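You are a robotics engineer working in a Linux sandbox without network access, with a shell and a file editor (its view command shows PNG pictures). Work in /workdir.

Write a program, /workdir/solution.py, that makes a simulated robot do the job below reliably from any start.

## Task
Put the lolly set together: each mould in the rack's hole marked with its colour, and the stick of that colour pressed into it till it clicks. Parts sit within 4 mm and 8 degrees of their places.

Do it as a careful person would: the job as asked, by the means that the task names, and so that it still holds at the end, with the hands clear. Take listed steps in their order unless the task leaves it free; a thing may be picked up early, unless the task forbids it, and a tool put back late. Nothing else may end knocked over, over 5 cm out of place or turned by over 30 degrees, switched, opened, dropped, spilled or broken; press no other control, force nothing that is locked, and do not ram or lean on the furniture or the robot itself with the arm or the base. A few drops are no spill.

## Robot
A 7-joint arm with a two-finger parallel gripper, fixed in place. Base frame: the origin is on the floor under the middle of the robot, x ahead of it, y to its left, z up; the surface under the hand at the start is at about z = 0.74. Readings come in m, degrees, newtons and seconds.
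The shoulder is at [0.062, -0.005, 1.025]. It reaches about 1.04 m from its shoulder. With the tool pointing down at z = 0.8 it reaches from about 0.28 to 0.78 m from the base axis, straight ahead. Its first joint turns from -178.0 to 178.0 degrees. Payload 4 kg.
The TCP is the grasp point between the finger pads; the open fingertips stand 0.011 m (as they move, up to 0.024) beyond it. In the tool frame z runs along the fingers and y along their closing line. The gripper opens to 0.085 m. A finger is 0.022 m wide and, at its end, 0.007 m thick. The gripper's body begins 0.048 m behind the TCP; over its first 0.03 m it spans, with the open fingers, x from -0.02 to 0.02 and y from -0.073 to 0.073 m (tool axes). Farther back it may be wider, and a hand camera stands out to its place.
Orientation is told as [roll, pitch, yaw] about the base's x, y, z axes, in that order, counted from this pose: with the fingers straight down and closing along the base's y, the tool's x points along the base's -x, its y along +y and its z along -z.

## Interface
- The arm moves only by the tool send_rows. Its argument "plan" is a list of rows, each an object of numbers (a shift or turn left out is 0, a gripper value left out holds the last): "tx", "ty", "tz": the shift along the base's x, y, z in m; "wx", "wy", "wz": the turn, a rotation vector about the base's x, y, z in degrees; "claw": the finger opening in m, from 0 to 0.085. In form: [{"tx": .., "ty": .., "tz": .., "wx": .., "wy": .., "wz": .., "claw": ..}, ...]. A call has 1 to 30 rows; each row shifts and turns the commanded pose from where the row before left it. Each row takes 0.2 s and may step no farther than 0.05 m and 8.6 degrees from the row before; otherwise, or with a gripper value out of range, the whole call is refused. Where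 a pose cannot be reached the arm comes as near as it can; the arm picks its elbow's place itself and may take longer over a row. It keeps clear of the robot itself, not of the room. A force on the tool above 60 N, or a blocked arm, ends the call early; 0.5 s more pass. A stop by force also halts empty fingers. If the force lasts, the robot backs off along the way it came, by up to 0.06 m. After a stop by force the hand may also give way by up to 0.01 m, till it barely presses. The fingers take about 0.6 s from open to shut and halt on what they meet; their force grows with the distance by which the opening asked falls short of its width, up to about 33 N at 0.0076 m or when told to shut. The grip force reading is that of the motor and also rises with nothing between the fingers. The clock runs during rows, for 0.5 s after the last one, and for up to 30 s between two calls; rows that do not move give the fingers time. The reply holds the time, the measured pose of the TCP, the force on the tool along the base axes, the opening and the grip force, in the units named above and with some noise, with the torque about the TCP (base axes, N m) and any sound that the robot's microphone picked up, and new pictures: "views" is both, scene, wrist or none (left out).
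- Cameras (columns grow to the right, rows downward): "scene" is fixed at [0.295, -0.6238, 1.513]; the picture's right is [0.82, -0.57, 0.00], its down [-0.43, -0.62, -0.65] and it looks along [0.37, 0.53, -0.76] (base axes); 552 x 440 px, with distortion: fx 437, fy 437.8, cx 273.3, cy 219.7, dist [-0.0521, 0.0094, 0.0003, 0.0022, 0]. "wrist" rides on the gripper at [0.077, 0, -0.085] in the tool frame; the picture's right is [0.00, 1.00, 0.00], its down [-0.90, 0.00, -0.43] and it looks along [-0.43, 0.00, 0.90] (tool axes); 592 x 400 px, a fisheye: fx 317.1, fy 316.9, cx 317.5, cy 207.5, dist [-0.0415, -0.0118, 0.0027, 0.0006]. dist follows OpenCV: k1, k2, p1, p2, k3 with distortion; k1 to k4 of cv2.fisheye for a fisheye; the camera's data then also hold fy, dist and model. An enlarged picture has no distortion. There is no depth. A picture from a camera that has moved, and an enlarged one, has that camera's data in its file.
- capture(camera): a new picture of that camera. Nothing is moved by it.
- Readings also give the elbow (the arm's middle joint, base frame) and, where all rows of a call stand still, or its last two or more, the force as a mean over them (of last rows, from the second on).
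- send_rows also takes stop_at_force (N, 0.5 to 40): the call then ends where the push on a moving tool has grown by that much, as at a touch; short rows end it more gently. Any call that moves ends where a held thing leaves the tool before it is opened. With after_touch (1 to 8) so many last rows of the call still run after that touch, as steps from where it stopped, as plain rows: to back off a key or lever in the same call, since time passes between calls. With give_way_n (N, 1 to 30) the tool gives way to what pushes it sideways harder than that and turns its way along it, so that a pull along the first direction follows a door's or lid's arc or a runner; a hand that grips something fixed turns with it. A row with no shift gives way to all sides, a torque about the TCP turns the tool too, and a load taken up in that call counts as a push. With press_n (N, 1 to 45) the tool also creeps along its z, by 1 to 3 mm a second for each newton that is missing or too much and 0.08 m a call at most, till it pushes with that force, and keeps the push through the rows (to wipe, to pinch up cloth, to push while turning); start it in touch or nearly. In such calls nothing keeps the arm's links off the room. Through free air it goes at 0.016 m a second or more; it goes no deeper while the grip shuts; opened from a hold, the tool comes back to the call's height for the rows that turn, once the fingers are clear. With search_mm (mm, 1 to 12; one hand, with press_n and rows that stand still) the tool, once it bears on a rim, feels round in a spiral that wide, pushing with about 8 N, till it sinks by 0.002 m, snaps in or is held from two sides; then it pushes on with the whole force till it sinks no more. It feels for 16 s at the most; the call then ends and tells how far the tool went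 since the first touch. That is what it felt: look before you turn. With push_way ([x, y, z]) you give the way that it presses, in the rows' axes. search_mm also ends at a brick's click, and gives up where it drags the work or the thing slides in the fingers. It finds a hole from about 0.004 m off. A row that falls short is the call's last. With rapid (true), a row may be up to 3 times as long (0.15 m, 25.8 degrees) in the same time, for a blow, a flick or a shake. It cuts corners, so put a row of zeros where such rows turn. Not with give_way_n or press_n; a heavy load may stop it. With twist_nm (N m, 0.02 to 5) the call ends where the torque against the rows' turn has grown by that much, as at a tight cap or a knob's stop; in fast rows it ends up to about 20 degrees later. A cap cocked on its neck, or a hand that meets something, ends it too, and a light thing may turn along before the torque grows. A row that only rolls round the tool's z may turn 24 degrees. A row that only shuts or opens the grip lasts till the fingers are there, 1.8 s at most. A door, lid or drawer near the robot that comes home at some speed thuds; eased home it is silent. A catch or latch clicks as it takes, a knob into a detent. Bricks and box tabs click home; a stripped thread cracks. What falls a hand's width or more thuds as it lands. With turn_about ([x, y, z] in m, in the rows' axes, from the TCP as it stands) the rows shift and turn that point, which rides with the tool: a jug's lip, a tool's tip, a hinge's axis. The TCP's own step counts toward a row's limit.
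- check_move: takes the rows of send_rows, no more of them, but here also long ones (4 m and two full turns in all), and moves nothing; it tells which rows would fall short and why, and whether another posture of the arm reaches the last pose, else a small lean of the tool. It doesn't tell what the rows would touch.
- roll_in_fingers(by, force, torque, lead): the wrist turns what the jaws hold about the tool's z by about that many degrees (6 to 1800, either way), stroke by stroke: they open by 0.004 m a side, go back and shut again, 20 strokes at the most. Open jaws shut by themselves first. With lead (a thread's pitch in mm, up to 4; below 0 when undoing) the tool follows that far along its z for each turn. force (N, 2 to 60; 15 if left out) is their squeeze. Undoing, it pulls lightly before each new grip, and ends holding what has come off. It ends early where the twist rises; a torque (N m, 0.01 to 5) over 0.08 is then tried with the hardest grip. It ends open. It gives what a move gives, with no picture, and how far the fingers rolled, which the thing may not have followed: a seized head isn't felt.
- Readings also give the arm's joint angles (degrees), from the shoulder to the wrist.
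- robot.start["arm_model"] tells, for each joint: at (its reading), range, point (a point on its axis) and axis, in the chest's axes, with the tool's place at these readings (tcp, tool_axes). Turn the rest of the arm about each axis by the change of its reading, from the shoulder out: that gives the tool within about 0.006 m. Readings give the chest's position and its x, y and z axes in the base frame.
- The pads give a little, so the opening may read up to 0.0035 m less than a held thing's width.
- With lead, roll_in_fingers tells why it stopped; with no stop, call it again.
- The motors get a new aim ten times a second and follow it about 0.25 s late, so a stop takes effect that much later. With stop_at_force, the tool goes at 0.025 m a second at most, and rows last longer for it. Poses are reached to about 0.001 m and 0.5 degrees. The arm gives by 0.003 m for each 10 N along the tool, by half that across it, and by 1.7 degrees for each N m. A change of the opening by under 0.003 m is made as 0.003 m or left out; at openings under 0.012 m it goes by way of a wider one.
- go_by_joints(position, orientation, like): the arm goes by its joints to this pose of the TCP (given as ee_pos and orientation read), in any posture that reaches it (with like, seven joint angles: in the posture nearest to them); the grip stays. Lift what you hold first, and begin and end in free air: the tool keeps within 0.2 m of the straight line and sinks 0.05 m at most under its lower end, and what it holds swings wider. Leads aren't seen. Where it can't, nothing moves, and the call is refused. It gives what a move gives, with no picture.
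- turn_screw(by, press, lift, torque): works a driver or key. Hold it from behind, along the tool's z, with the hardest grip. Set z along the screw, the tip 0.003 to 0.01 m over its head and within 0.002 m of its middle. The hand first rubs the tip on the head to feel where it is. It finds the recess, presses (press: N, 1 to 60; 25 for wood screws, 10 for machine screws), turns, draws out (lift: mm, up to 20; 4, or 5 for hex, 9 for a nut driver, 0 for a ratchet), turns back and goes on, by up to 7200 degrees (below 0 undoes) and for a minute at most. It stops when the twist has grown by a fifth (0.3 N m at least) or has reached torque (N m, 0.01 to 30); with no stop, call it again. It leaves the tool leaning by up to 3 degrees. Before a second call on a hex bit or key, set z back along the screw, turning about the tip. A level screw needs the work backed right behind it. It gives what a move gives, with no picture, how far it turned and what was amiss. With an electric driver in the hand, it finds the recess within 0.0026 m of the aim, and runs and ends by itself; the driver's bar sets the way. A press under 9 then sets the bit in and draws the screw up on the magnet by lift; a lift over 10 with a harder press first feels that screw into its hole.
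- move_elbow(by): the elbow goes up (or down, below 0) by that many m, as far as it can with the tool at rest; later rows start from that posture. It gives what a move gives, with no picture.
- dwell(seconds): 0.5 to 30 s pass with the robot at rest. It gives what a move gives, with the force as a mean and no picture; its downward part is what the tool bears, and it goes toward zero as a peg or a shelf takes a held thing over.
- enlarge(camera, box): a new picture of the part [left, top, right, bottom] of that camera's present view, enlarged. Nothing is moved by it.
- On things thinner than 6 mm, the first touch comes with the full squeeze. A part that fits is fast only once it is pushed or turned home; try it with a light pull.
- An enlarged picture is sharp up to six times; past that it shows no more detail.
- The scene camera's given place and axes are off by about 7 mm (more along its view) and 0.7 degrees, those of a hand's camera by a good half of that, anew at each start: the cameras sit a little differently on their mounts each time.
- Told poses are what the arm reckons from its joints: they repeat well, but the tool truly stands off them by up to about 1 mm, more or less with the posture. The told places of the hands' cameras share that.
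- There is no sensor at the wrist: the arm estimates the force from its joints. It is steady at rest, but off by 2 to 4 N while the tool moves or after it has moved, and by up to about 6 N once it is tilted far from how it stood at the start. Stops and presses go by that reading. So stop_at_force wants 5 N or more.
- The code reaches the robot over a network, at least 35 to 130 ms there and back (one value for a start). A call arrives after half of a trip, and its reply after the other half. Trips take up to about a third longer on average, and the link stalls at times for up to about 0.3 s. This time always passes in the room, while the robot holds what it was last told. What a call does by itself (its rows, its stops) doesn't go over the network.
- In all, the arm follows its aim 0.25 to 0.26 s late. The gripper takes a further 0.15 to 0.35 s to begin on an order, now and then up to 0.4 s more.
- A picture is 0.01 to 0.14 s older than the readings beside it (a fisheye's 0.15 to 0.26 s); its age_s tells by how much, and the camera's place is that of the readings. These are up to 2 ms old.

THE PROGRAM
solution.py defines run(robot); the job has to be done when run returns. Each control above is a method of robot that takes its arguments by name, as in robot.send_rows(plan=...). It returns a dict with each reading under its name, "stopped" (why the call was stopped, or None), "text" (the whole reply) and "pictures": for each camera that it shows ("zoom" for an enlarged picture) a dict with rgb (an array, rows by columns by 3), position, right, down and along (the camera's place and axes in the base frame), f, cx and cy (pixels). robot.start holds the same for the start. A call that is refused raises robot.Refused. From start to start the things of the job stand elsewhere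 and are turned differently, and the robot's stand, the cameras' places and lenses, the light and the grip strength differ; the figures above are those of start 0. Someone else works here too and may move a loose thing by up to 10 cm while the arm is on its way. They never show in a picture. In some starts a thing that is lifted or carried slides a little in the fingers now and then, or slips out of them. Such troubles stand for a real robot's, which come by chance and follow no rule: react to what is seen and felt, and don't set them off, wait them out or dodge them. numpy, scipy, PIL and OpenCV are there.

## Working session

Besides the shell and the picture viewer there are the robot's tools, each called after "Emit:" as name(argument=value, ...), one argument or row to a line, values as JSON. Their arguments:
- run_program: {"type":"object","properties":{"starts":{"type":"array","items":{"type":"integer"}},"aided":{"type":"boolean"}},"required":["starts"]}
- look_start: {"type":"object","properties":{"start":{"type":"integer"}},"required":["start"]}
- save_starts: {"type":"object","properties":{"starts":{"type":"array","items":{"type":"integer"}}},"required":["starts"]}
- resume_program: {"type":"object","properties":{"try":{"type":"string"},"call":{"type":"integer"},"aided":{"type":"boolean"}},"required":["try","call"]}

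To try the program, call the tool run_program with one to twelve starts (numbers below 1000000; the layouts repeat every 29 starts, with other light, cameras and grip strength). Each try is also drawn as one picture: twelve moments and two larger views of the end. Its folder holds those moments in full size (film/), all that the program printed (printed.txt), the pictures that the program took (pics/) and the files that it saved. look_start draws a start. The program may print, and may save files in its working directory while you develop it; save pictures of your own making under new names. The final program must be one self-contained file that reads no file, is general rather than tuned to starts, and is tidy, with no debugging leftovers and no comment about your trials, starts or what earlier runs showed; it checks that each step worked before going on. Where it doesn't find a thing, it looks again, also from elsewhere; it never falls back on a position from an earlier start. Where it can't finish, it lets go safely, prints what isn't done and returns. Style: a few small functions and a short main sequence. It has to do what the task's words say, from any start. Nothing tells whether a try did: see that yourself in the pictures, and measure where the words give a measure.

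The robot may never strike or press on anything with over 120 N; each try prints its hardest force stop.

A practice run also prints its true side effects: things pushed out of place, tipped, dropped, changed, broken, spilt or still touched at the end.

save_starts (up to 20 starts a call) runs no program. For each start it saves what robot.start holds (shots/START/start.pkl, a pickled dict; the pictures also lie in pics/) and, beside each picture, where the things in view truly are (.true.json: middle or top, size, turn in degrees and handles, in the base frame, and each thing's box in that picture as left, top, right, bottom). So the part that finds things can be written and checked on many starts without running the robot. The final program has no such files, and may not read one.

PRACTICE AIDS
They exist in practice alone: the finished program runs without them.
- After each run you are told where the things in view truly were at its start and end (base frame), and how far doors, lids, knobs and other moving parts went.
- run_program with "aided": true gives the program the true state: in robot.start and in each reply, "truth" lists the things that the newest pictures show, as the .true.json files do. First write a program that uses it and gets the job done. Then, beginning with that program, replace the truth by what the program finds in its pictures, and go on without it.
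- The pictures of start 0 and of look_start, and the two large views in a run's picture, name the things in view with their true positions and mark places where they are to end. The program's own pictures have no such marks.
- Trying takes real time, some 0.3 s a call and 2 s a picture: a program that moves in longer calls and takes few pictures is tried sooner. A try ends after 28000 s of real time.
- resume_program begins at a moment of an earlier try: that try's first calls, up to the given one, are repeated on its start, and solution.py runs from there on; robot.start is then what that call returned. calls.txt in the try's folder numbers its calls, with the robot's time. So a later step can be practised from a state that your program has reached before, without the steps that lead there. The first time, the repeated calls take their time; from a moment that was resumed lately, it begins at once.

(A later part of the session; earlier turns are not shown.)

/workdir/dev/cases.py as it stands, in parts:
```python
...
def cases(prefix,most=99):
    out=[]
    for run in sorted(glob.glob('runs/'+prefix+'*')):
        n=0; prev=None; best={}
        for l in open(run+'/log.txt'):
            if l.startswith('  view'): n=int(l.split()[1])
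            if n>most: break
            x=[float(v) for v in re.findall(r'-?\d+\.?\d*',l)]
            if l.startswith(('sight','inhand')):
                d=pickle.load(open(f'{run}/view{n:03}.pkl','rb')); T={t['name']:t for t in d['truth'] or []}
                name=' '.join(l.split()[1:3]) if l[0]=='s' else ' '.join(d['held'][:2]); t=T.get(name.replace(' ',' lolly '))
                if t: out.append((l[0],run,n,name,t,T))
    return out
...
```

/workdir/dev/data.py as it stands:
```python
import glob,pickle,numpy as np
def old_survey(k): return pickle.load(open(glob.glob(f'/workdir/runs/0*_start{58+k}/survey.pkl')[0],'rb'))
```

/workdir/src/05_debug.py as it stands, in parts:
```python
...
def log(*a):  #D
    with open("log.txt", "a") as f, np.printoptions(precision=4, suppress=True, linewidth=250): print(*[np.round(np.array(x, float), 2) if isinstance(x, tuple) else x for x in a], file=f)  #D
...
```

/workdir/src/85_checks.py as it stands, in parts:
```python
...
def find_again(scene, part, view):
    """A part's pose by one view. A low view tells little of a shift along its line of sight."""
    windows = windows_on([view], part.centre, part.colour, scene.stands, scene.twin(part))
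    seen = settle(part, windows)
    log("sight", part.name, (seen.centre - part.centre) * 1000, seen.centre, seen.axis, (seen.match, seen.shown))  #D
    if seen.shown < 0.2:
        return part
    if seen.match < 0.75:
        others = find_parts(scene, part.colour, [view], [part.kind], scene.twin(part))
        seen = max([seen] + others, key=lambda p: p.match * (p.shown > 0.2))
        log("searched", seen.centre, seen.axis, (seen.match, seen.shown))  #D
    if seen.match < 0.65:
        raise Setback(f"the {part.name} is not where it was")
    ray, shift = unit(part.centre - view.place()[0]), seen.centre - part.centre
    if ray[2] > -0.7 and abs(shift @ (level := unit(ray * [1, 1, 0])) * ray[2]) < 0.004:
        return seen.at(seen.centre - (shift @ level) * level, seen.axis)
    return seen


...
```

Emit:
run_program(
  starts=[145,146,147,148,150,151,153,155,158,165,166,172],
  aided=true,
)

```text
start 145: the program crashed; ended at 399 s after 167 calls; force stops 0; side effects: none; picture: runs/016_start145/film.png
truly, at the start (base frame, m): lolly rack middle [0.63, -0.12, 0.762], turned -92.0 degrees; yellow lolly mould middle [0.414, -0.32, 0.779], turned -123.0 degrees; green lolly mould middle [0.731, 0.094, 0.779], turned -59.0 degrees; orange lolly mould middle [0.509, -0.423, 0.779], turned 30.0 degrees; pink lolly mould middle [0.529, 0.152, 0.779], turned -110.0 degrees; purple lolly mould middle [0.712, 0.234, 0.779], turned 4.0 degrees; yellow lolly stick middle [0.615, -0.341, 0.765], turned 99.0 degrees; green lolly stick middle [0.567, 0.254, 0.767], turned -39.0 degrees; orange lolly stick middle [0.73, -0.378, 0.767], turned -30.0 degrees; pink lolly stick middle [0.417, -0.17, 0.767], turned 155.0 degrees; purple lolly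 stick middle [0.43, -0.091, 0.767], turned 145.0 degrees; stick drainer middle [0.534, -0.135, 0.772], turned -90.0 degrees
truly, at the end (base frame, m): lolly rack middle [0.63, -0.12, 0.762], turned -92.0 degrees; yellow lolly mould middle [0.638, 0.011, 0.785], turned -33.0 degrees; green lolly mould middle [0.635, -0.055, 0.785], turned -59.0 degrees; orange lolly mould middle [0.632, -0.12, 0.785], turned 42.0 degrees; pink lolly mould middle [0.631, -0.187, 0.785], turned -134.0 degrees; purple lolly mould middle [0.628, -0.252, 0.785], turned -20.0 degrees; yellow lolly stick middle [0.638, 0.011, 0.815], turned 119.0 degrees; green lolly stick middle [0.519, 0.285, 0.767], turned 53.0 degrees; orange lolly stick middle [0.73, -0.378, 0.767], turned -30.0 degrees; pink lolly stick middle [0.417, -0.17, 0.767], turned 155.0 degrees; purple lolly stick middle [0.43, -0.091, 0.767], turned 145.0 degrees; stick drainer middle [0.534, -0.135, 0.772], turned -90.0 degrees
Looking again, as the green stick slipped out of the fingers.
Traceback (most recent call last):
  File "solution.py", line 1428, in run
    survey(arm, scene)
    ~~~~~~^^^^^^^^^^^^
  File "solution.py", line 1193, in survey
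    for part in find_colour(scene, colour, [p for p in expected if p.colour == colour], views):
                ~~~~~~~~~~~^^^^^^^^^^^^^^^^^^^^^^^^^^^^^^^^^^^^^^^^^^^^^^^^^^^^^^^^^^^^^^^^^^^
  File "solution.py", line 1160, in find_colour
    found += [part] * (part.match > 0.5)
             ~~~~~~~^~~~~~~~~~~~~~~~~~~~
TypeError: can't multiply sequence by non-int of type 'numpy.bool'

start 146: the program crashed; ended at 674 s after 288 calls; force stops 0; side effects: none; picture: runs/016_start146/film.png
truly, at the start (base frame, m): lolly rack middle [0.632, 0.148, 0.762], turned -87.0 degrees; yellow lolly mould middle [0.412, -0.014, 0.779], turned -105.0 degrees; green lolly mould middle [0.357, 0.255, 0.779], turned 133.0 degrees; orange lolly mould middle [0.517, -0.264, 0.779], turned -137.0 degrees; pink lolly mould middle [0.734, 0.171, 0.779], turned 130.0 degrees; purple lolly mould middle [0.727, 0.36, 0.779], turned -12.0 degrees; yellow lolly stick middle [0.702, -0.105, 0.767], turned 71.0 degrees; green lolly stick middle [0.518, 0.431, 0.767], turned 20.0 degrees; orange lolly stick middle [0.521, -0.097, 0.8], turned -145.0 degrees; pink lolly stick middle [0.472, 0.095, 0.767], turned 177.0 degrees; purple lolly stick middle [0.609, 0.404, 0.767], turned -70.0 degrees; stick drainer middle [0.535, 0.097, 0.772], turned -91.0 degrees
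truly, at the end (base frame, m): lolly rack middle [0.632, 0.148, 0.762], turned -87.0 degrees; yellow lolly mould middle [0.629, 0.28, 0.785], turned -129.0 degrees; green lolly mould middle [0.632, 0.214, 0.785], turned 73.0 degrees; orange lolly mould middle [0.635, 0.147, 0.785], turned -125.0 degrees; pink lolly mould middle [0.638, 0.083, 0.785], turned 81.0 degrees; purple lolly mould middle [0.641, 0.016, 0.785], turned -18.0 degrees; yellow lolly stick middle [0.629, 0.28, 0.815], turned 58.0 degrees; green lolly stick middle [0.632, 0.214, 0.815], turned 145.0 degrees; orange lolly stick middle [0.635, 0.147, 0.815], turned -88.0 degrees; pink lolly stick middle [0.638, 0.083, 0.815], turned -138.0 degrees; purple lolly stick middle [0.641, 0.016, 0.815], turned -126.0 degrees; stick drainer middle [0.535, 0.098, 0.772], turned -91.0 degrees
Traceback (most recent call last):
  File "solution.py", line 1428, in run
    survey(arm, scene)
    ~~~~~~^^^^^^^^^^^^
  File "solution.py", line 1193, in survey
    for part in find_colour(scene, colour, [p for p in expected if p.colour == colour], views):
                ~~~~~~~~~~~^^^^^^^^^^^^^^^^^^^^^^^^^^^^^^^^^^^^^^^^^^^^^^^^^^^^^^^^^^^^^^^^^^^
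  File "solution.py", line 1160, in find_colour
    found += [part] * (part.match > 0.5)
             ~~~~~~~^~~~~~~~~~~~~~~~~~~~
TypeError: can't multiply sequence by non-int of type 'numpy.bool'

start 147: the program crashed; ended at 509 s after 209 calls; force stops 0; side effects: none; picture: runs/016_start147/film.png
truly, at the start (base frame, m): lolly rack middle [0.641, -0.142, 0.762], turned -89.0 degrees; yellow lolly mould middle [0.643, -0.412, 0.779], turned -134.0 degrees; green lolly mould middle [0.64, 0.19, 0.779], turned -107.0 degrees; orange lolly mould middle [0.448, -0.084, 0.779], turned 104.0 degrees; pink lolly mould middle [0.723, -0.104, 0.779], turned -167.0 degrees; purple lolly mould middle [0.445, 0.154, 0.779], turned 55.0 degrees; yellow lolly stick middle [0.474, -0.422, 0.767], turned -42.0 degrees; green lolly stick middle [0.524, 0.096, 0.767], turned 111.0 degrees; orange lolly stick middle [0.75, -0.367, 0.767], turned -13.0 degrees; pink lolly stick middle [0.709, 0.065, 0.767], turned 61.0 degrees; purple lolly stick middle [0.487, -0.235, 0.767], turned -34.0 degrees; stick drainer middle [0.537, -0.143, 0.772], turned -89.0 degrees
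truly, at the end (base frame, m): lolly rack middle [0.641, -0.142, 0.762], turned -89.0 degrees; yellow lolly mould middle [0.643, -0.01, 0.785], turned -74.0 degrees; green lolly mould middle [0.643, -0.076, 0.785], turned -108.0 degrees; orange lolly mould middle [0.644, -0.141, 0.785], turned 134.0 degrees; pink lolly mould middle [0.645, -0.207, 0.785], turned -167.0 degrees; purple lolly mould middle [0.647, -0.273, 0.785], turned -35.0 degrees; yellow lolly stick middle [0.489, -0.343, 0.759], turned 9.0 degrees; green lolly stick middle [0.524, 0.096, 0.767], turned 111.0 degrees; orange lolly stick middle [0.644, -0.141, 0.815], turned -40.0 degrees; pink lolly stick middle [0.709, 0.065, 0.767], turned 61.0 degrees; purple lolly stick middle [0.647, -0.273, 0.815], turned -135.0 degrees; stick drainer middle [0.537, -0.143, 0.772], turned -89.0 degrees; ice cube tray middle [0.899, 0.285, 0.756], turned -6.0 degrees
Looking again, as the yellow stick slipped out of the fingers.
Traceback (most recent call last):
  File "solution.py", line 1428, in run
    survey(arm, scene)
    ~~~~~~^^^^^^^^^^^^
  File "solution.py", line 1193, in survey
    for part in find_colour(scene, colour, [p for p in expected if p.colour == colour], views):
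                ~~~~~~~~~~~^^^^^^^^^^^^^^^^^^^^^^^^^^^^^^^^^^^^^^^^^^^^^^^^^^^^^^^^^^^^^^^^^^^
  File "solution.py", line 1160, in find_colour
    found += [part] * (part.match > 0.5)
             ~~~~~~~^~~~~~~~~~~~~~~~~~~~
TypeError: can't multiply sequence by non-int of type 'numpy.bool'

start 148: the program crashed; ended at 717 s after 308 calls; force stops 0; side effects: none; picture: runs/016_start148/film.png
truly, at the start (base frame, m): lolly rack middle [0.632, -0.127, 0.762], turned -91.0 degrees; yellow lolly mould middle [0.718, -0.305, 0.779], turned 144.0 degrees; green lolly mould middle [0.579, 0.257, 0.779], turned 163.0 degrees; orange lolly mould middle [0.573, -0.458, 0.779], turned 132.0 degrees; pink lolly mould middle [0.532, 0.105, 0.779], turned -81.0 degrees; purple lolly mould middle [0.554, 0.188, 0.779], turned -119.0 degrees; yellow lolly stick middle [0.454, -0.065, 0.767], turned -38.0 degrees; green lolly stick middle [0.704, 0.215, 0.767], turned -32.0 degrees; orange lolly stick middle [0.495, -0.361, 0.767], turned 51.0 degrees; pink lolly stick middle [0.478, -0.124, 0.767], turned 46.0 degrees; purple lolly stick middle [0.657, 0.105, 0.767], turned -29.0 degrees
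truly, at the end (base frame, m): lolly rack middle [0.632, -0.127, 0.762], turned -91.0 degrees; yellow lolly mould middle [0.637, 0.004, 0.785], turned -155.0 degrees; green lolly mould middle [0.636, -0.062, 0.785], turned 127.0 degrees; orange lolly mould middle [0.636, -0.128, 0.785], turned 144.0 degrees; pink lolly mould middle [0.635, -0.194, 0.785], turned -93.0 degrees; purple lolly mould middle [0.633, -0.26, 0.785], turned -155.0 degrees; yellow lolly stick middle [0.637, 0.004, 0.815], turned 63.0 degrees; green lolly stick middle [0.636, -0.062, 0.815], turned -56.0 degrees; orange lolly stick middle [0.636, -0.128, 0.815], turned -86.0 degrees; pink lolly stick middle [0.635, -0.194, 0.815], turned 170.0 degrees; purple lolly stick middle [0.633, -0.26, 0.815], turned -103.0 degrees; stick drainer middle [0.534, -0.135, 0.772], turned -90.0 degrees; ice cube tray middle [0.899, 0.285, 0.756], turned -6.0 degrees
Traceback (most recent call last):
  File "solution.py", line 1428, in run
    survey(arm, scene)
    ~~~~~~^^^^^^^^^^^^
  File "solution.py", line 1193, in survey
    for part in find_colour(scene, colour, [p for p in expected if p.colour == colour], views):
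                ~~~~~~~~~~~^^^^^^^^^^^^^^^^^^^^^^^^^^^^^^^^^^^^^^^^^^^^^^^^^^^^^^^^^^^^^^^^^^^
  File "solution.py", line 1160, in find_colour
    found += [part] * (part.match > 0.5)
             ~~~~~~~^~~~~~~~~~~~~~~~~~~~
TypeError: can't multiply sequence by non-int of type 'numpy.bool'

start 150: the program crashed; ended at 391 s after 166 calls; force stops 0; side effects: none; picture: runs/016_start150/film.png
truly, at the start (base frame, m): lolly rack middle [0.644, -0.188, 0.762], turned -98.0 degrees; yellow lolly mould middle [0.428, -0.1, 0.779], turned -21.0 degrees; green lolly mould middle [0.624, 0.195, 0.779], turned 169.0 degrees; orange lolly mould middle [0.688, -0.522, 0.779], turned 180.0 degrees; pink lolly mould middle [0.573, 0.119, 0.779], turned -111.0 degrees; purple lolly mould middle [0.682, 0.078, 0.779], turned -8.0 degrees; yellow lolly stick middle [0.416, -0.442, 0.767], turned -144.0 degrees; green lolly stick middle [0.456, -0.043, 0.767], turned -140.0 degrees; orange lolly stick middle [0.527, -0.451, 0.767], turned -178.0 degrees; pink lolly stick middle [0.756, -0.126, 0.767], turned 18.0 degrees; purple lolly stick middle [0.493, -0.287, 0.767], turned 3.0 degrees; stick drainer middle [0.534, -0.185, 0.772], turned -90.0 degrees
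truly, at the end (base frame, m): lolly rack middle [0.644, -0.188, 0.762], turned -98.0 degrees; yellow lolly mould middle [0.666, -0.057, 0.785], turned 51.0 degrees; green lolly mould middle [0.657, -0.122, 0.785], turned 144.0 degrees; orange lolly mould middle [0.646, -0.188, 0.785], turned -180.0 degrees; pink lolly mould middle [0.638, -0.253, 0.785], turned -106.0 degrees; purple lolly mould middle [0.628, -0.319, 0.785], turned -13.0 degrees; yellow lolly stick middle [0.416, -0.442, 0.767], turned -144.0 degrees; green lolly stick middle [0.657, -0.122, 0.815], turned 28.0 degrees; orange lolly stick middle [0.527, -0.451, 0.767], turned -178.0 degrees; pink lolly stick middle [0.677, 0.006, 0.759], turned 80.0 degrees; purple lolly stick middle [0.493, -0.287, 0.767], turned 3.0 degrees; stick drainer middle [0.534, -0.185, 0.772], turned -90.0 degrees
Looking again, as the pink stick slipped out of the fingers.
Traceback (most recent call last):
  File "solution.py", line 1428, in run
    survey(arm, scene)
    ~~~~~~^^^^^^^^^^^^
  File "solution.py", line 1193, in survey
    for part in find_colour(scene, colour, [p for p in expected if p.colour == colour], views):
                ~~~~~~~~~~~^^^^^^^^^^^^^^^^^^^^^^^^^^^^^^^^^^^^^^^^^^^^^^^^^^^^^^^^^^^^^^^^^^^
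  File "solution.py", line 1160, in find_colour
    found += [part] * (part.match > 0.5)
             ~~~~~~~^~~~~~~~~~~~~~~~~~~~
TypeError: can't multiply sequence by non-int of type 'numpy.bool'

start 151: the program crashed; ended at 742 s after 308 calls; force stops 0; side effects: none; picture: runs/016_start151/film.png
truly, at the start (base frame, m): lolly rack middle [0.546, 0.454, 0.762], turned -51.0 degrees; yellow lolly mould middle [0.704, 0.253, 0.779], turned -46.0 degrees; green lolly mould middle [0.352, 0.579, 0.779], turned -15.0 degrees; orange lolly mould middle [0.74, 0.111, 0.779], turned 132.0 degrees; pink lolly mould middle [0.411, 0.249, 0.779], turned 34.0 degrees; purple lolly mould middle [0.233, 0.341, 0.779], turned 125.0 degrees; yellow lolly stick middle [0.562, 0.214, 0.767], turned -7.0 degrees; green lolly stick middle [0.256, 0.6, 0.767], turned -149.0 degrees; orange lolly stick middle [0.684, 0.039, 0.767], turned -54.0 degrees; pink lolly stick middle [0.66, 0.132, 0.767], turned -52.0 degrees; purple lolly stick middle [0.203, 0.503, 0.767], turned -142.0 degrees; stick drainer middle [0.508, 0.318, 0.772], turned -45.0 degrees
truly, at the end (base frame, m): lolly rack middle [0.546, 0.454, 0.762], turned -51.0 degrees; yellow lolly mould middle [0.464, 0.558, 0.785], turned -34.0 degrees; green lolly mould middle [0.506, 0.508, 0.785], turned -27.0 degrees; orange lolly mould middle [0.549, 0.456, 0.785], turned 148.0 degrees; pink lolly mould middle [0.589, 0.405, 0.785], turned -31.0 degrees; purple lolly mould middle [0.631, 0.353, 0.785], turned -39.0 degrees; yellow lolly stick middle [0.464, 0.154, 0.767], turned -28.0 degrees; green lolly stick middle [0.506, 0.508, 0.815], turned 126.0 degrees; orange lolly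 stick middle [0.67, 0.024, 0.767], turned -103.0 degrees; pink lolly stick middle [0.288, 0.321, 0.759], turned 72.0 degrees; purple lolly stick middle [0.631, 0.353, 0.815], turned -158.0 degrees; stick drainer middle [0.508, 0.318, 0.772], turned -45.0 degrees
Looking again, as the purple mould slipped out of the fingers.
Looking again, as the pink stick has turned in the fingers.
Traceback (most recent call last):
  File "solution.py", line 1428, in run
    survey(arm, scene)
    ~~~~~~^^^^^^^^^^^^
  File "solution.py", line 1193, in survey
    for part in find_colour(scene, colour, [p for p in expected if p.colour == colour], views):
                ~~~~~~~~~~~^^^^^^^^^^^^^^^^^^^^^^^^^^^^^^^^^^^^^^^^^^^^^^^^^^^^^^^^^^^^^^^^^^^
  File "solution.py", line 1160, in find_colour
    found += [part] * (part.match > 0.5)
             ~~~~~~~^~~~~~~~~~~~~~~~~~~~
TypeError: can't multiply sequence by non-int of type 'numpy.bool'

start 153: the program crashed; ended at 742 s after 326 calls; force stops 0; side effects: none; picture: runs/016_start153/film.png
truly, at the start (base frame, m): lolly rack middle [0.724, 0.064, 0.762], turned 95.0 degrees; yellow lolly mould middle [0.412, 0.027, 0.779], turned -9.0 degrees; green lolly mould middle [0.425, 0.268, 0.779], turned 46.0 degrees; orange lolly mould middle [0.446, 0.143, 0.779], turned 135.0 degrees; pink lolly mould middle [0.565, 0.349, 0.779], turned -1.0 degrees; purple lolly mould middle [0.426, 0.418, 0.779], turned -95.0 degrees; yellow lolly stick middle [0.601, -0.153, 0.767], turned 180.0 degrees; green lolly stick middle [0.522, 0.221, 0.767], turned -138.0 degrees; orange lolly stick middle [0.54, -0.126, 0.767], turned 39.0 degrees; pink lolly stick middle [0.586, 0.079, 0.801], turned -90.0 degrees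; purple lolly stick middle [0.682, 0.422, 0.767], turned 120.0 degrees; stick drainer middle [0.586, 0.079, 0.772], turned -90.0 degrees
truly, at the end (base frame, m): lolly rack middle [0.724, 0.064, 0.762], turned 95.0 degrees; yellow lolly mould middle [0.732, -0.067, 0.785], turned 53.0 degrees; green lolly mould middle [0.727, -0.002, 0.785], turned 73.0 degrees; orange lolly mould middle [0.72, 0.065, 0.785], turned -153.0 degrees; pink lolly mould middle [0.714, 0.13, 0.785], turned 0.0 degrees; purple lolly mould middle [0.71, 0.195, 0.785], turned -93.0 degrees; yellow lolly stick middle [0.732, -0.067, 0.815], turned -112.0 degrees; green lolly stick middle [0.727, -0.002, 0.815], turned -139.0 degrees; orange lolly stick middle [0.72, 0.065, 0.815], turned 173.0 degrees; pink lolly stick middle [0.714, 0.13, 0.815], turned -55.0 degrees; purple lolly stick middle [0.71, 0.195, 0.815], turned 35.0 degrees; stick drainer middle [0.586, 0.079, 0.772], turned -90.0 degrees
Looking again, as the green mould slipped out of the fingers.
Traceback (most recent call last):
  File "solution.py", line 1428, in run
    survey(arm, scene)
    ~~~~~~^^^^^^^^^^^^
  File "solution.py", line 1193, in survey
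    for part in find_colour(scene, colour, [p for p in expected if p.colour == colour], views):
                ~~~~~~~~~~~^^^^^^^^^^^^^^^^^^^^^^^^^^^^^^^^^^^^^^^^^^^^^^^^^^^^^^^^^^^^^^^^^^^
  File "solution.py", line 1160, in find_colour
    found += [part] * (part.match > 0.5)
             ~~~~~~~^~~~~~~~~~~~~~~~~~~~
TypeError: can't multiply sequence by non-int of type 'numpy.bool'

start 155: the program crashed; ended at 793 s after 338 calls; force stops 0; side effects: none; picture: runs/016_start155/film.png
truly, at the start (base frame, m): lolly rack middle [0.63, 0.028, 0.762], turned 91.0 degrees; yellow lolly mould middle [0.545, -0.32, 0.779], turned 118.0 degrees; green lolly mould middle [0.74, 0.156, 0.779], turned -72.0 degrees; orange lolly mould middle [0.477, -0.284, 0.779], turned 107.0 degrees; pink lolly mould middle [0.76, -0.027, 0.779], turned 120.0 degrees; purple lolly mould middle [0.763, 0.075, 0.779], turned 150.0 degrees; yellow lolly stick middle [0.741, -0.111, 0.767], turned 50.0 degrees; green lolly stick middle [0.493, 0.297, 0.767], turned -88.0 degrees; orange lolly stick middle [0.464, 0.004, 0.767], turned 121.0 degrees; pink lolly stick middle [0.427, 0.158, 0.767], turned -55.0 degrees; purple lolly stick middle [0.679, 0.296, 0.767], turned -62.0 degrees; stick drainer middle [0.504, 0.045, 0.772], turned -80.0 degrees
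truly, at the end (base frame, m): lolly rack middle [0.63, 0.028, 0.762], turned 91.0 degrees; yellow lolly mould middle [0.63, -0.104, 0.785], turned 96.0 degrees; green lolly mould middle [0.628, -0.039, 0.785], turned -109.0 degrees; orange lolly mould middle [0.626, 0.027, 0.785], turned 107.0 degrees; pink lolly mould middle [0.627, 0.094, 0.785], turned 108.0 degrees; purple lolly mould middle [0.625, 0.16, 0.785], turned 115.0 degrees; yellow lolly stick middle [0.63, -0.104, 0.815], turned -71.0 degrees; green lolly stick middle [0.628, -0.039, 0.815], turned -115.0 degrees; orange lolly stick middle [0.626, 0.027, 0.815], turned 153.0 degrees; pink lolly stick middle [0.627, 0.094, 0.815], turned -65.0 degrees; purple lolly stick middle [0.625, 0.16, 0.815], turned 98.0 degrees; stick drainer middle [0.504, 0.045, 0.772], turned -80.0 degrees
Looking again, as something yellow is not where it was.
Traceback (most recent call last):
  File "solution.py", line 1428, in run
    survey(arm, scene)
    ~~~~~~^^^^^^^^^^^^
  File "solution.py", line 1193, in survey
    for part in find_colour(scene, colour, [p for p in expected if p.colour == colour], views):
                ~~~~~~~~~~~^^^^^^^^^^^^^^^^^^^^^^^^^^^^^^^^^^^^^^^^^^^^^^^^^^^^^^^^^^^^^^^^^^^
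  File "solution.py", line 1160, in find_colour
    found += [part] * (part.match > 0.5)
             ~~~~~~~^~~~~~~~~~~~~~~~~~~~
TypeError: can't multiply sequence by non-int of type 'numpy.bool'

start 158: the program crashed; ended at 956 s after 402 calls; force stops 0; side effects: none; picture: runs/016_start158/film.png
truly, at the start (base frame, m): lolly rack middle [0.548, 0.427, 0.762], turned -42.0 degrees; yellow lolly mould middle [0.787, 0.377, 0.779], turned -113.0 degrees; green lolly mould middle [0.246, 0.495, 0.779], turned 51.0 degrees; orange lolly mould middle [0.571, 0.111, 0.779], turned -25.0 degrees; pink lolly mould middle [0.319, 0.653, 0.779], turned -105.0 degrees; purple lolly mould middle [0.296, 0.596, 0.779], turned 22.0 degrees; yellow lolly stick middle [0.51, 0.263, 0.767], turned 143.0 degrees; green lolly stick middle [0.433, 0.292, 0.767], turned 55.0 degrees; orange lolly stick middle [0.766, 0.153, 0.767], turned 12.0 degrees; pink lolly stick middle [0.323, 0.351, 0.767], turned -138.0 degrees; purple lolly stick middle [0.393, 0.602, 0.767], turned -38.0 degrees
truly, at the end (base frame, m): lolly rack middle [0.548, 0.427, 0.762], turned -42.0 degrees; yellow lolly mould middle [0.453, 0.517, 0.785], turned -52.0 degrees; green lolly mould middle [0.501, 0.474, 0.785], turned 3.0 degrees; orange lolly mould middle [0.55, 0.428, 0.785], turned -25.0 degrees; pink lolly mould middle [0.599, 0.384, 0.785], turned -117.0 degrees; purple lolly mould middle [0.647, 0.341, 0.785], turned 22.0 degrees; yellow lolly stick middle [0.453, 0.517, 0.815], turned 110.0 degrees; green lolly stick middle [0.501, 0.474, 0.815], turned -82.0 degrees; orange lolly stick middle [0.55, 0.428, 0.815], turned -34.0 degrees; pink lolly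 stick middle [0.599, 0.384, 0.815], turned -72.0 degrees; purple lolly stick middle [0.647, 0.341, 0.815], turned -72.0 degrees; stick drainer middle [0.473, 0.353, 0.772], turned -45.0 degrees
Traceback (most recent call last):
  File "solution.py", line 1428, in run
    survey(arm, scene)
    ~~~~~~^^^^^^^^^^^^
  File "solution.py", line 1193, in survey
    for part in find_colour(scene, colour, [p for p in expected if p.colour == colour], views):
                ~~~~~~~~~~~^^^^^^^^^^^^^^^^^^^^^^^^^^^^^^^^^^^^^^^^^^^^^^^^^^^^^^^^^^^^^^^^^^^
  File "solution.py", line 1160, in find_colour
    found += [part] * (part.match > 0.5)
             ~~~~~~~^~~~~~~~~~~~~~~~~~~~
TypeError: can't multiply sequence by non-int of type 'numpy.bool'

start 165: the program ran to its end; ended at 868 s after 405 calls; force stops 0; side effects: none; picture: runs/016_start165/film.png
truly, at the start (base frame, m): lolly rack middle [0.695, -0.169, 0.762], turned -66.0 degrees; yellow lolly mould middle [0.408, -0.201, 0.779], turned -139.0 degrees; green lolly mould middle [0.521, 0.254, 0.779], turned -92.0 degrees; orange lolly mould middle [0.489, -0.402, 0.779], turned -29.0 degrees; pink lolly mould middle [0.546, 0.124, 0.779], turned -154.0 degrees; purple lolly mould middle [0.598, 0.194, 0.779], turned 73.0 degrees; yellow lolly stick middle [0.5, -0.142, 0.767], turned 44.0 degrees; green lolly stick middle [0.695, 0.126, 0.767], turned 124.0 degrees; orange lolly stick middle [0.536, -0.053, 0.801], turned -93.0 degrees; pink lolly stick middle [0.475, 0.1, 0.767], turned -59.0 degrees; purple lolly stick middle [0.453, 0.045, 0.767], turned 62.0 degrees; stick drainer middle [0.534, -0.135, 0.772], turned -90.0 degrees
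truly, at the end (base frame, m): lolly rack middle [0.695, -0.169, 0.762], turned -66.0 degrees; yellow lolly mould middle [0.645, -0.048, 0.785], turned -67.0 degrees; green lolly mould middle [0.671, -0.108, 0.785], turned -141.0 degrees; orange lolly mould middle [0.698, -0.167, 0.785], turned -11.0 degrees; pink lolly mould middle [0.725, -0.228, 0.785], turned -106.0 degrees; purple lolly mould middle [0.75, -0.288, 0.785], turned 0.0 degrees; yellow lolly stick middle [0.645, -0.048, 0.815], turned -161.0 degrees; green lolly stick middle [0.671, -0.108, 0.815], turned 109.0 degrees; orange lolly stick middle [0.698, -0.167, 0.815], turned -132.0 degrees; pink lolly stick middle [0.725, -0.228, 0.815], turned -102.0 degrees; purple lolly stick middle [0.75, -0.288, 0.815], turned 163.0 degrees
Looking again, as the rack is not to be seen.
Looking again, as the rack is not to be seen.
Looking again, as the rack is not to be seen.
Looking again, as the rack is not to be seen.
Looking again, as the rack is not to be seen.
Looking again, as the rack is not to be seen.
Looking again, as the rack is not to be seen.
Looking again, as the rack is not to be seen.
Looking again, as the rack is not to be seen.
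The lolly set is put together.

start 166: the program crashed; ended at 580 s after 257 calls; force stops 0; side effects: none; picture: runs/016_start166/film.png
truly, at the start (base frame, m): lolly rack middle [0.637, -0.089, 0.762], turned -92.0 degrees; yellow lolly mould middle [0.551, -0.421, 0.779], turned -40.0 degrees; green lolly mould middle [0.689, 0.25, 0.779], turned -160.0 degrees; orange lolly mould middle [0.73, -0.184, 0.779], turned 107.0 degrees; pink lolly mould middle [0.71, 0.158, 0.779], turned -171.0 degrees; purple lolly mould middle [0.398, 0.012, 0.779], turned 34.0 degrees; yellow lolly stick middle [0.42, -0.19, 0.767], turned 150.0 degrees; green lolly stick middle [0.534, 0.312, 0.767], turned 153.0 degrees; orange lolly stick middle [0.684, -0.408, 0.767], turned 2.0 degrees; pink lolly stick middle [0.479, -0.063, 0.767], turned 49.0 degrees; purple lolly stick middle [0.479, 0.187, 0.767], turned -4.0 degrees; stick drainer middle [0.518, -0.155, 0.772], turned -88.0 degrees
truly, at the end (base frame, m): lolly rack middle [0.637, -0.089, 0.762], turned -92.0 degrees; yellow lolly mould middle [0.645, 0.043, 0.785], turned -16.0 degrees; green lolly mould middle [0.641, -0.023, 0.785], turned -161.0 degrees; orange lolly mould middle [0.64, -0.09, 0.785], turned 82.0 degrees; pink lolly mould middle [0.638, -0.155, 0.785], turned 140.0 degrees; purple lolly mould middle [0.635, -0.22, 0.785], turned -34.0 degrees; yellow lolly stick middle [0.645, 0.043, 0.815], turned 156.0 degrees; green lolly stick middle [0.641, -0.023, 0.815], turned -106.0 degrees; orange lolly stick middle [0.64, -0.09, 0.815], turned -100.0 degrees; pink lolly stick middle [0.638, -0.155, 0.815], turned -154.0 degrees; purple lolly stick middle [0.635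, -0.22, 0.815], turned 121.0 degrees; stick drainer middle [0.518, -0.155, 0.772], turned -88.0 degrees
Traceback (most recent call last):
  File "solution.py", line 1428, in run
    survey(arm, scene)
    ~~~~~~^^^^^^^^^^^^
  File "solution.py", line 1193, in survey
    for part in find_colour(scene, colour, [p for p in expected if p.colour == colour], views):
                ~~~~~~~~~~~^^^^^^^^^^^^^^^^^^^^^^^^^^^^^^^^^^^^^^^^^^^^^^^^^^^^^^^^^^^^^^^^^^^
  File "solution.py", line 1160, in find_colour
    found += [part] * (part.match > 0.5)
             ~~~~~~~^~~~~~~~~~~~~~~~~~~~
TypeError: can't multiply sequence by non-int of type 'numpy.bool'

start 172: the program crashed; ended at 441 s after 187 calls; force stops 0; side effects: none; picture: runs/016_start172/film.png
truly, at the start (base frame, m): lolly rack middle [0.607, -0.019, 0.762], turned -102.0 degrees; yellow lolly mould middle [0.737, -0.267, 0.779], turned -147.0 degrees; green lolly mould middle [0.637, 0.225, 0.779], turned -131.0 degrees; orange lolly mould middle [0.657, -0.423, 0.779], turned 124.0 degrees; pink lolly mould middle [0.72, -0.054, 0.779], turned 81.0 degrees; purple lolly mould middle [0.347, 0.174, 0.779], turned 110.0 degrees; yellow lolly stick middle [0.46, -0.093, 0.767], turned 14.0 degrees; green lolly stick middle [0.594, 0.328, 0.767], turned -116.0 degrees; orange lolly stick middle [0.455, -0.01, 0.767], turned 21.0 degrees; pink lolly stick middle [0.472, -0.244, 0.767], turned -101.0 degrees; purple lolly stick middle [0.466, 0.104, 0.767], turned -31.0 degrees; stick drainer middle [0.506, 0.003, 0.772], turned -102.0 degrees
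truly, at the end (base frame, m): lolly rack middle [0.607, -0.019, 0.762], turned -102.0 degrees; yellow lolly mould middle [0.638, 0.109, 0.785], turned -86.0 degrees; green lolly mould middle [0.625, 0.045, 0.785], turned -131.0 degrees; orange lolly mould middle [0.611, -0.019, 0.785], turned -164.0 degrees; pink lolly mould middle [0.596, -0.083, 0.785], turned 93.0 degrees; purple lolly mould middle [0.582, -0.149, 0.785], turned 39.0 degrees; yellow lolly stick middle [0.46, -0.093, 0.767], turned 14.0 degrees; green lolly stick middle [0.625, 0.045, 0.815], turned 84.0 degrees; orange lolly stick middle [0.455, -0.01, 0.767], turned 21.0 degrees; pink lolly stick middle [0.659, -0.265, 0.759], turned -72.0 degrees; purple lolly stick middle [0.582, -0.149, 0.815], turned -175.0 degrees; stick drainer middle [0.506, 0.003, 0.772], turned -102.0 degrees
Looking again, as the pink stick slipped out of the fingers.
Traceback (most recent call last):
  File "solution.py", line 1428, in run
    survey(arm, scene)
    ~~~~~~^^^^^^^^^^^^
  File "solution.py", line 1193, in survey
    for part in find_colour(scene, colour, [p for p in expected if p.colour == colour], views):
                ~~~~~~~~~~~^^^^^^^^^^^^^^^^^^^^^^^^^^^^^^^^^^^^^^^^^^^^^^^^^^^^^^^^^^^^^^^^^^^
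  File "solution.py", line 1160, in find_colour
    found += [part] * (part.match > 0.5)
             ~~~~~~~^~~~~~~~~~~~~~~~~~~~
TypeError: can't multiply sequence by non-int of type 'numpy.bool'
```

```bash
cd /workdir
cat > dev/ev.py <<'EOF'
"""compact event list: ev.py RUNPREFIX [all]"""
import sys,glob,re,numpy as np
for run in sorted(glob.glob('/workdir/runs/'+sys.argv[1]+'*')):
    out=[]; n=0
    for l in open(run+'/log.txt'):
        x=[float(v) for v in re.findall(r'-?\d+\.?\d*',l)]; w=l.split()
        if l.startswith('  view'): n=int(w[1])
        elif w[0]=='TAKE':
            mould=w[2]=='mould'; b=np.degrees(np.arctan2(x[4],x[6]))
            out.append(f"|{'' if w[3]=='True' else 'RE-'}{w[1][:2]}{w[2][0]}"+('' if mould and abs(b)<30 else f"{b:.0f}" if abs(x[5])<.5 else 'F')+('S' if x[11]>2 else ''))
        elif w[0]=='lowered':
            if abs(x[2])>3.5 or 'False' in w[-2]: out.append(f"z{x[2]:.0f}"+('n' if w[-2]=='False' else ''))
        elif w[0]=='SETBACK': out.append(f"<<{' '.join(w[1:])} v{n}>>")
        elif w[0] in('ANEW','NOROUTE','REFUSED','searched'): out.append(w[0]+(w[1][0] if w[0]=='ANEW' else '')+f"v{n}")
        elif w[0]=='stray' and x[0]>150: out.append(f"stray{x[0]:.0f}v{n}")
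        elif 'press_n' in l: out.append('P')
    print(run.split('start')[-1],f'v{n}',' '.join(out).replace(' |','|'))
EOF
python3 dev/ev.py 016
```

```text
145 v39 |yem|grm|pim|orm|pum|RE-yes-90|yes-78|RE-grs-115 <<the green stick slipped out of the fingers 357.5 v28>>
146 v57 |orm|pim|yem z-6n|pum|grm|pis-78|ors0|RE-pus115 ANEWTv29|pus-78 z5 P|RE-yes-115 searchedv36|RE-grs-115|grs-70|RE-yes105 searchedv44|yes78
147 v44 |yem|pim|orm|grm|pum|RE-ors-105|ors-70 z4 P|RE-pus-115S|pus-70 z6|RE-yes115 <<the yellow stick slipped out of the fingers 462.9 v33>>
148 v52 |pum|yem|pim|orm|grm|RE-pus105 searchedv25|pus62|RE-ors115|ors-70|RE-pis-115S|pis-70|yes78 z4|RE-grs-105|grs-70 REFUSEDv46 REFUSEDv46 REFUSEDv46 REFUSEDv46 REFUSEDv46 REFUSEDv46 REFUSEDv46 REFUSEDv46 REFUSEDv46
150 v40 |pim|yem|pum|orm36|grm|grs-78|RE-pis130|RE-pis-105 <<the pink stick slipped out of the fingers 352.2 v29>>
151 v61 |orm|grm|pim|yem|pum <<the purple mould slipped out of the fingers 211.8 v20>>|RE-pum90|pum-48|pus-78|grs78 searchedv36|grs-78 P|RE-yesFS searchedv41|yes-55|RE-pis-130 searchedv46|pis-30 searchedv47|pis-70 ANEWTv50 z8 P P ANEWFv51 z17 <<the pink stick has turned in the fingers 704.1 v51>> REFUSEDv58 REFUSEDv58 REFUSEDv58
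153 v63 |pim|orm|yem|grm <<the green mould slipped out of the fingers 186.3 v17>>|pum|grm|pis0|RE-grs130|grs-78 P|RE-yes105|yes70 z6 P|RE-ors130 searchedv46|ors-70|RE-pus-130 searchedv51|pus-70 P REFUSEDv56 REFUSEDv56 REFUSEDv56
155 v62 REFUSEDv3 REFUSEDv3 REFUSEDv3|grm|pim|pum|orm|yem stray309v20 <<something yellow is not where it was 218.9 v20>>|yem|yes78 z11 P|RE-ors105S|ors62|RE-pis130 searchedv40|pis-78|RE-grs-115 searchedv45|grs-70|RE-pus90|pus55 REFUSEDv55 REFUSEDv55 REFUSEDv55
158 v79 |pum|yem-36|grm|pim|orm|RE-yesFS searchedv25|RE-grs130 searchedv30|grs70|RE-pus130|pus78|RE-ors130|RE-pis115|RE-pis130|RE-ors-115 searchedv48|ors-45|RE-yes115|RE-yes130|RE-yes105 searchedv57|yes78 z4|RE-pis-105|pis-70|RE-ors90 z-6 searchedv67|ors55 REFUSEDv72 REFUSEDv72 REFUSEDv72
165 v113 |pum|orm|yem|pim|grm|ors0 z4 P|grs-78 P|pis-78 P|RE-yesFS searchedv31 REFUSEDv31 REFUSEDv31 REFUSEDv31|RE-pus-105|pus78 z5|RE-yes-105 searchedv39|yes-78 <<the rack is not to be seen 654.5 v49>> <<the rack is not to be seen 681.2 v57>> <<the rack is not to be seen 707.6 v65>> <<the rack is not to be seen 734.5 v73>> <<the rack is not to be seen 761.1 v81>> <<the rack is not to be seen 787.7 v89>> <<the rack is not to be seen 814.2 v97>> <<the rack is not to be seen 840.8 v105>> <<the rack is not to be seen 867.6 v113>>
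166 v43 |yem|pim|orm|pum|grm|yes-78|grs-78|pus-78|RE-pisFS searchedv31|pis55|RE-ors-90|ors-70 REFUSEDv40 REFUSEDv40 REFUSEDv40
172 v41 |orm|pim|yem|grm|pum|grs-70|RE-pus-145S|pus70|RE-pis-105 <<the pink stick slipped out of the fingers 400.5 v30>>
```

```bash
cd /workdir && sed -i 's/found += \[part\] \* (part.match > 0.5)/found += [part] if part.match > 0.5 else []/' src/80_survey.py; for s in 145 147 150 172 151 153; do echo == $s; f=runs/016_start$s/log.txt; n=$(grep -n "slipped" $f | head -1 | cut -d: -f1); m=$(head -$n $f | grep -n "^TAKE" | tail -1 | cut -d: -f1); sed -n ${m}p $f | cut -c1-150;  sed -n "$m,${n}p" $f | grep -E "^   >|^sight|^inhand" | tail -7 | sed 's/\[[-0-9. ]*\] *stopped/stopped/; s/the commanded.*//' | cut -c1-200; done
```

```text
== 145
TAKE green stick False [6.51] [16.3135  0.     25.1071] [-0.9063  0.     -0.4226] 0.032 [ 0.0961 -0.1623 -0.982 ] 2 to [0.52   0.18   0.7673] 314.8
   > 343.8 [0.5513 0.2494 0.792 ] [10.8, -0.6, -147.4] F [-0.8, 1.5, -0.8] w 0.0317 0.0 [33. 48.  0. 83. 14. 50. -9.] 
   > 345.0 [0.5514 0.2496 0.7924] [10.8, -0.6, -147.4] F [-0.4, 1.4, -0.6] w 0.0079 32.1 [33. 48.  0. 83. 14. 50. -9.] 
   > 349.7 [0.5513 0.25   0.8932] [11.3, -0.4, -147.4] F [-0.1, 0.6, -0.2] w 0.0079 32.1 [33. 40. -0. 78. 13. 63. -7.] 
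   > 351.6 [0.5494 0.2361 0.9187] [9.9, -3.3, -129.8] F [-0.3, 0.1, -1.5] w 0.0079 31.6 [31. 38. -1. 78. 12. 65. 14.] 
   > 353.4 [0.5474 0.2227 0.9267] [7.1, -6.3, -111.6] F [-1.1, 0.6, 0.1] w 0.0079 32.3 [29. 37. -2. 78. 12. 66. 34.] 
   > 355.2 [0.5451 0.2103 0.9284] [2.8, -8.0, -93.3] F [-0.1, 1.3, -0.4] w 0.0079 31.7 [28. 36. -1. 78. 10. 68. 55.] 
   > 357.5 [0.542  0.1978 0.9257] [-1.9, -7.9, -74.9] F [0.2, 1.5, -0.1] w 0.0 25.9 [26. 37. -2. 78.  9. 69. 74.] heard: thud | stopped: the held thing left the tool; 
== 147
TAKE yellow stick False [5.41] [-16.3135   0.      25.1071] [ 0.9063  0.     -0.4226] 0.032 [ 0.     -0.0003 -1.    ] 2 to [ 0.44   -0.22    0.7673] 4
   > 452.1 [ 0.4928 -0.3911  0.8782] [8.1, 13.8, -101.3] F [-0.2, -0.1, 3.4] w 0.0315 0.1 [-50.  47.   1.  69. -18.  68. 136.] 
   > 453.8 [ 0.4751 -0.4051  0.8641] [0.0, 0.0, -89.9] F [-1.2, -0.6, 1.4] w 0.0315 0.2 [-45.  46.  -1.  72.   1.  63. 134.] 
   > 454.6 [ 0.4751 -0.405   0.8642] [0.0, 0.1, -89.9] F [-1.0, -0.7, 1.3] w 0.0315 0.0 [-45.  46.  -1.  72.   1.  63. 134.] 
sight yellow stick [-0.0793 -0.0375 -0.    ] [ 0.4745 -0.4214  0.7673] [-0.0046  0.9064  0.4224] [0.96 1.  ]
   > 458.8 [ 0.4738 -0.4045  0.7924] [0.0, 0.1, -89.9] F [0.1, -0.8, 1.1] w 0.0315 0.1 [-45.  51.  -1.  76.   1.  53. 134.] 
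   > 459.9 [ 0.4737 -0.4045  0.7926] [-0.1, 0.1, -89.4] F [-0.1, -1.3, 1.0] w 0.008 24.6 [-45.  51.  -1.  76.   1.  53. 134.] 
   > 462.9 [ 0.4739 -0.4047  0.8566] [0.1, 0.0, -89.9] F [0.7, -0.9, 0.1] w 0.0 20.4 stopped in row 13: the held thing left the tool; 
== 150
TAKE pink stick False [6.8] [17.3867  0.     22.1587] [-0.9659  0.     -0.2588] 0.032 [-0.2505 -0.1918 -0.9489] 2 to [0.6    0.18   0.7673] 318.9
sight pink stick [-1.5254 -1.8005  0.9667] [ 0.4078 -0.0999  0.7673] [-0.1962 -0.8849  0.4224] [0.91 0.99]
   > 336.8 [ 0.4081 -0.1144  0.7906] [-11.3, -10.3, -105.6] F [2.2, -0.9, 0.6] w 0.0317 0.1 [-12.  38.  -2. 110.  14.  45.  72.] 
   > 338.0 [ 0.4082 -0.1144  0.7907] [-11.2, -10.3, -105.6] F [2.4, -1.0, 0.8] w 0.0081 39.1 [-12.  38.  -2. 110.  14.  45.  72.] 
   > 343.0 [ 0.4076 -0.1144  0.8969] [-11.2, -10.3, -105.6] F [1.7, 0.7, -0.8] w 0.0081 40.5 [-14.  27.  -4. 104.  12.  62.  76.] 
   > 346.7 [ 0.4918 -0.0325  0.8914] [-0.7, -8.5, -160.5] F [1.0, -1.4, -0.7] w 0.0081 39.9 [-4. 32. -2. 94.  4. 62. 20.] 
   > 350.3 [0.5577 0.0724 0.8902] [-0.7, -4.9, 146.3] F [0.4, -0.5, 0.4] w 0.0081 39.5 [  6.  37.  -0.  85.  -4.  62. -38.] 
   > 352.2 [0.5717 0.1069 0.8899] [-1.4, -5.8, 130.9] F [1.6, 0.1, -0.4] w 0.0 32.4 [  8.  38.  -0.  82.  -6.  62. -55.] heard: thud | stopped: the held thing left the tool; 
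== 172
TAKE pink stick False [5.7] [17.3867  0.     22.1587] [-0.9659  0.     -0.2588] 0.032 [-0.0294  0.2579 -0.9657] 2 to [ 0.6    -0.38    0.7673] 367.7
   > 384.5 [ 0.4621 -0.2596  0.8674] [-11.0, -10.2, 144.1] F [0.6, 0.1, -0.4] w 0.0324 0.1 [-40.  41.   0.  84. -11.  67.   8.] 
sight pink stick [-0.5749  0.7214 -0.    ] [ 0.4717 -0.2434  0.7673] [-0.7674  0.4824  0.4224] [0.93 1.  ]
   > 388.9 [ 0.458  -0.2392  0.7928] [-11.5, -10.4, 144.6] F [1.3, -0.3, 0.4] w 0.0324 0.0 [-39.  46.  -1.  91. -13.  55.  10.] 
   > 390.0 [ 0.4581 -0.2393  0.7927] [-11.5, -10.4, 144.6] F [1.5, -0.2, 0.2] w 0.008 29.8 [-39.  46.  -1.  91. -13.  55.  10.] 
   > 394.6 [ 0.4577 -0.2394  0.8934] [-11.5, -10.3, 144.6] F [1.1, 0.2, 0.4] w 0.008 29.6 [-38.  37.   0.  86. -12.  69.   7.] 
   > 397.6 [ 0.5266 -0.3219  0.8874] [-4.4, -2.2, -162.2] F [0.6, -0.1, -1.5] w 0.008 30.0 [-36.  46.  -1.  67.  -0.  72.  53.] 
   > 400.5 [ 0.5903 -0.3879  0.8918] [0.3, -9.4, -114.3] F [-2.3, -1.1, -0.1] w 0.0 21.1 [-32.  54.  -1.  49.  10.  75.  95.] heard: thud | stopped: the held thing left the tool; 
== 151
TAKE purple mould True [1.11] [-6.2374  0.     37.0981] [-0.2079  0.      0.9781] 0.0625 [ 0.104  -0.1801 -0.9781] 2 to [0.6321 0.3535 0.785 ] 191.8
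   > 198.9 [0.2242 0.3537 0.8765] [-0.2, 12.2, 120.2] F [1.1, 0.8, -1.6] w 0.0624 0.1 [  73.   28.    2.  105.   10.   55. -138.] 
   > 199.7 [0.2244 0.3538 0.8763] [-0.1, 12.2, 120.1] F [1.1, 0.8, -1.7] w 0.0624 0.0 [  73.   29.    2.  105.   10.   55. -138.] 
sight purple mould [ 1.5132 -0.2512  0.    ] [0.2331 0.3406 0.779 ] [-0. -0. -1.] [0.96 0.85]
   > 203.5 [0.2326 0.3417 0.8173] [-0.2, 11.8, 120.1] F [0.5, 0.1, -0.6] w 0.0624 0.0 [  72.   34.    3.  110.   11.   44. -138.] 
   > 205.2 [0.2327 0.3417 0.8174] [-0.1, 11.8, 119.9] F [0.5, 0.0, 0.2] w 0.0389 25.8 [  72.   34.    3.  110.   11.   44. -138.] 
   > 209.8 [0.2327 0.3421 0.9175] [0.4, 12.0, 120.0] F [0.2, 0.8, -2.3] w 0.0389 25.7 [  72.   24.    2.  103.    9.   62. -135.] 
   > 211.8 [0.3198 0.3734 0.9473] [-1.3, 10.5, 125.6] F [-0.2, 0.2, -0.5] w 0.0 20.7 [  64.   27.    3.   91.   10.   66. -120.] heard: thud | stopped: the held thing left the tool; 
== 153
TAKE green mould True [0.99] [-6.2374  0.     37.0981] [-0.2079  0.      0.9781] 0.0625 [-0.1682  0.1222 -0.9781] 2 to [ 0.726  -0.0015  0.785 ] 166.5
   > 175.6 [0.4365 0.2606 0.8771] [0.1, 11.8, -35.9] F [-2.0, 0.9, 0.9] w 0.0628 0.0 [ 26.  34.  -3.  94. -11.  58. 122.] 
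   > 176.4 [0.4365 0.2603 0.877 ] [-0.2, 12.1, -36.0] F [-1.6, 0.2, -1.4] w 0.0628 0.0 [ 26.  34.  -3.  94. -11.  58. 122.] 
sight green mould [ 0.6299 -0.0549  0.    ] [0.4252 0.2692 0.779 ] [-0. -0. -1.] [0.96 0.89]
   > 180.9 [0.4264 0.2682 0.8165] [0.2, 12.0, -35.9] F [-1.9, 0.1, 0.2] w 0.0628 0.1 [ 26.  39.  -4.  98. -11.  48. 123.] 
   > 182.6 [0.426  0.2687 0.8166] [0.2, 12.0, -35.9] F [-3.3, -0.6, -0.2] w 0.0383 36.1 [ 26.  39.  -4.  99. -11.  48. 123.] 
   > 184.3 [0.426  0.269  0.8504] [0.3, 12.0, -36.0] F [-2.7, 0.8, -0.4] w 0.0272 0.0 stopped in row 7: the held thing left the tool; 
   > 186.3 [0.4266 0.2679 0.8164] [0.2, 12.0, -36.0] F [-1.8, -0.1, 1.3] w 0.0 28.8 [ 26.  39.  -4.  99. -12.  48. 123.] 
```

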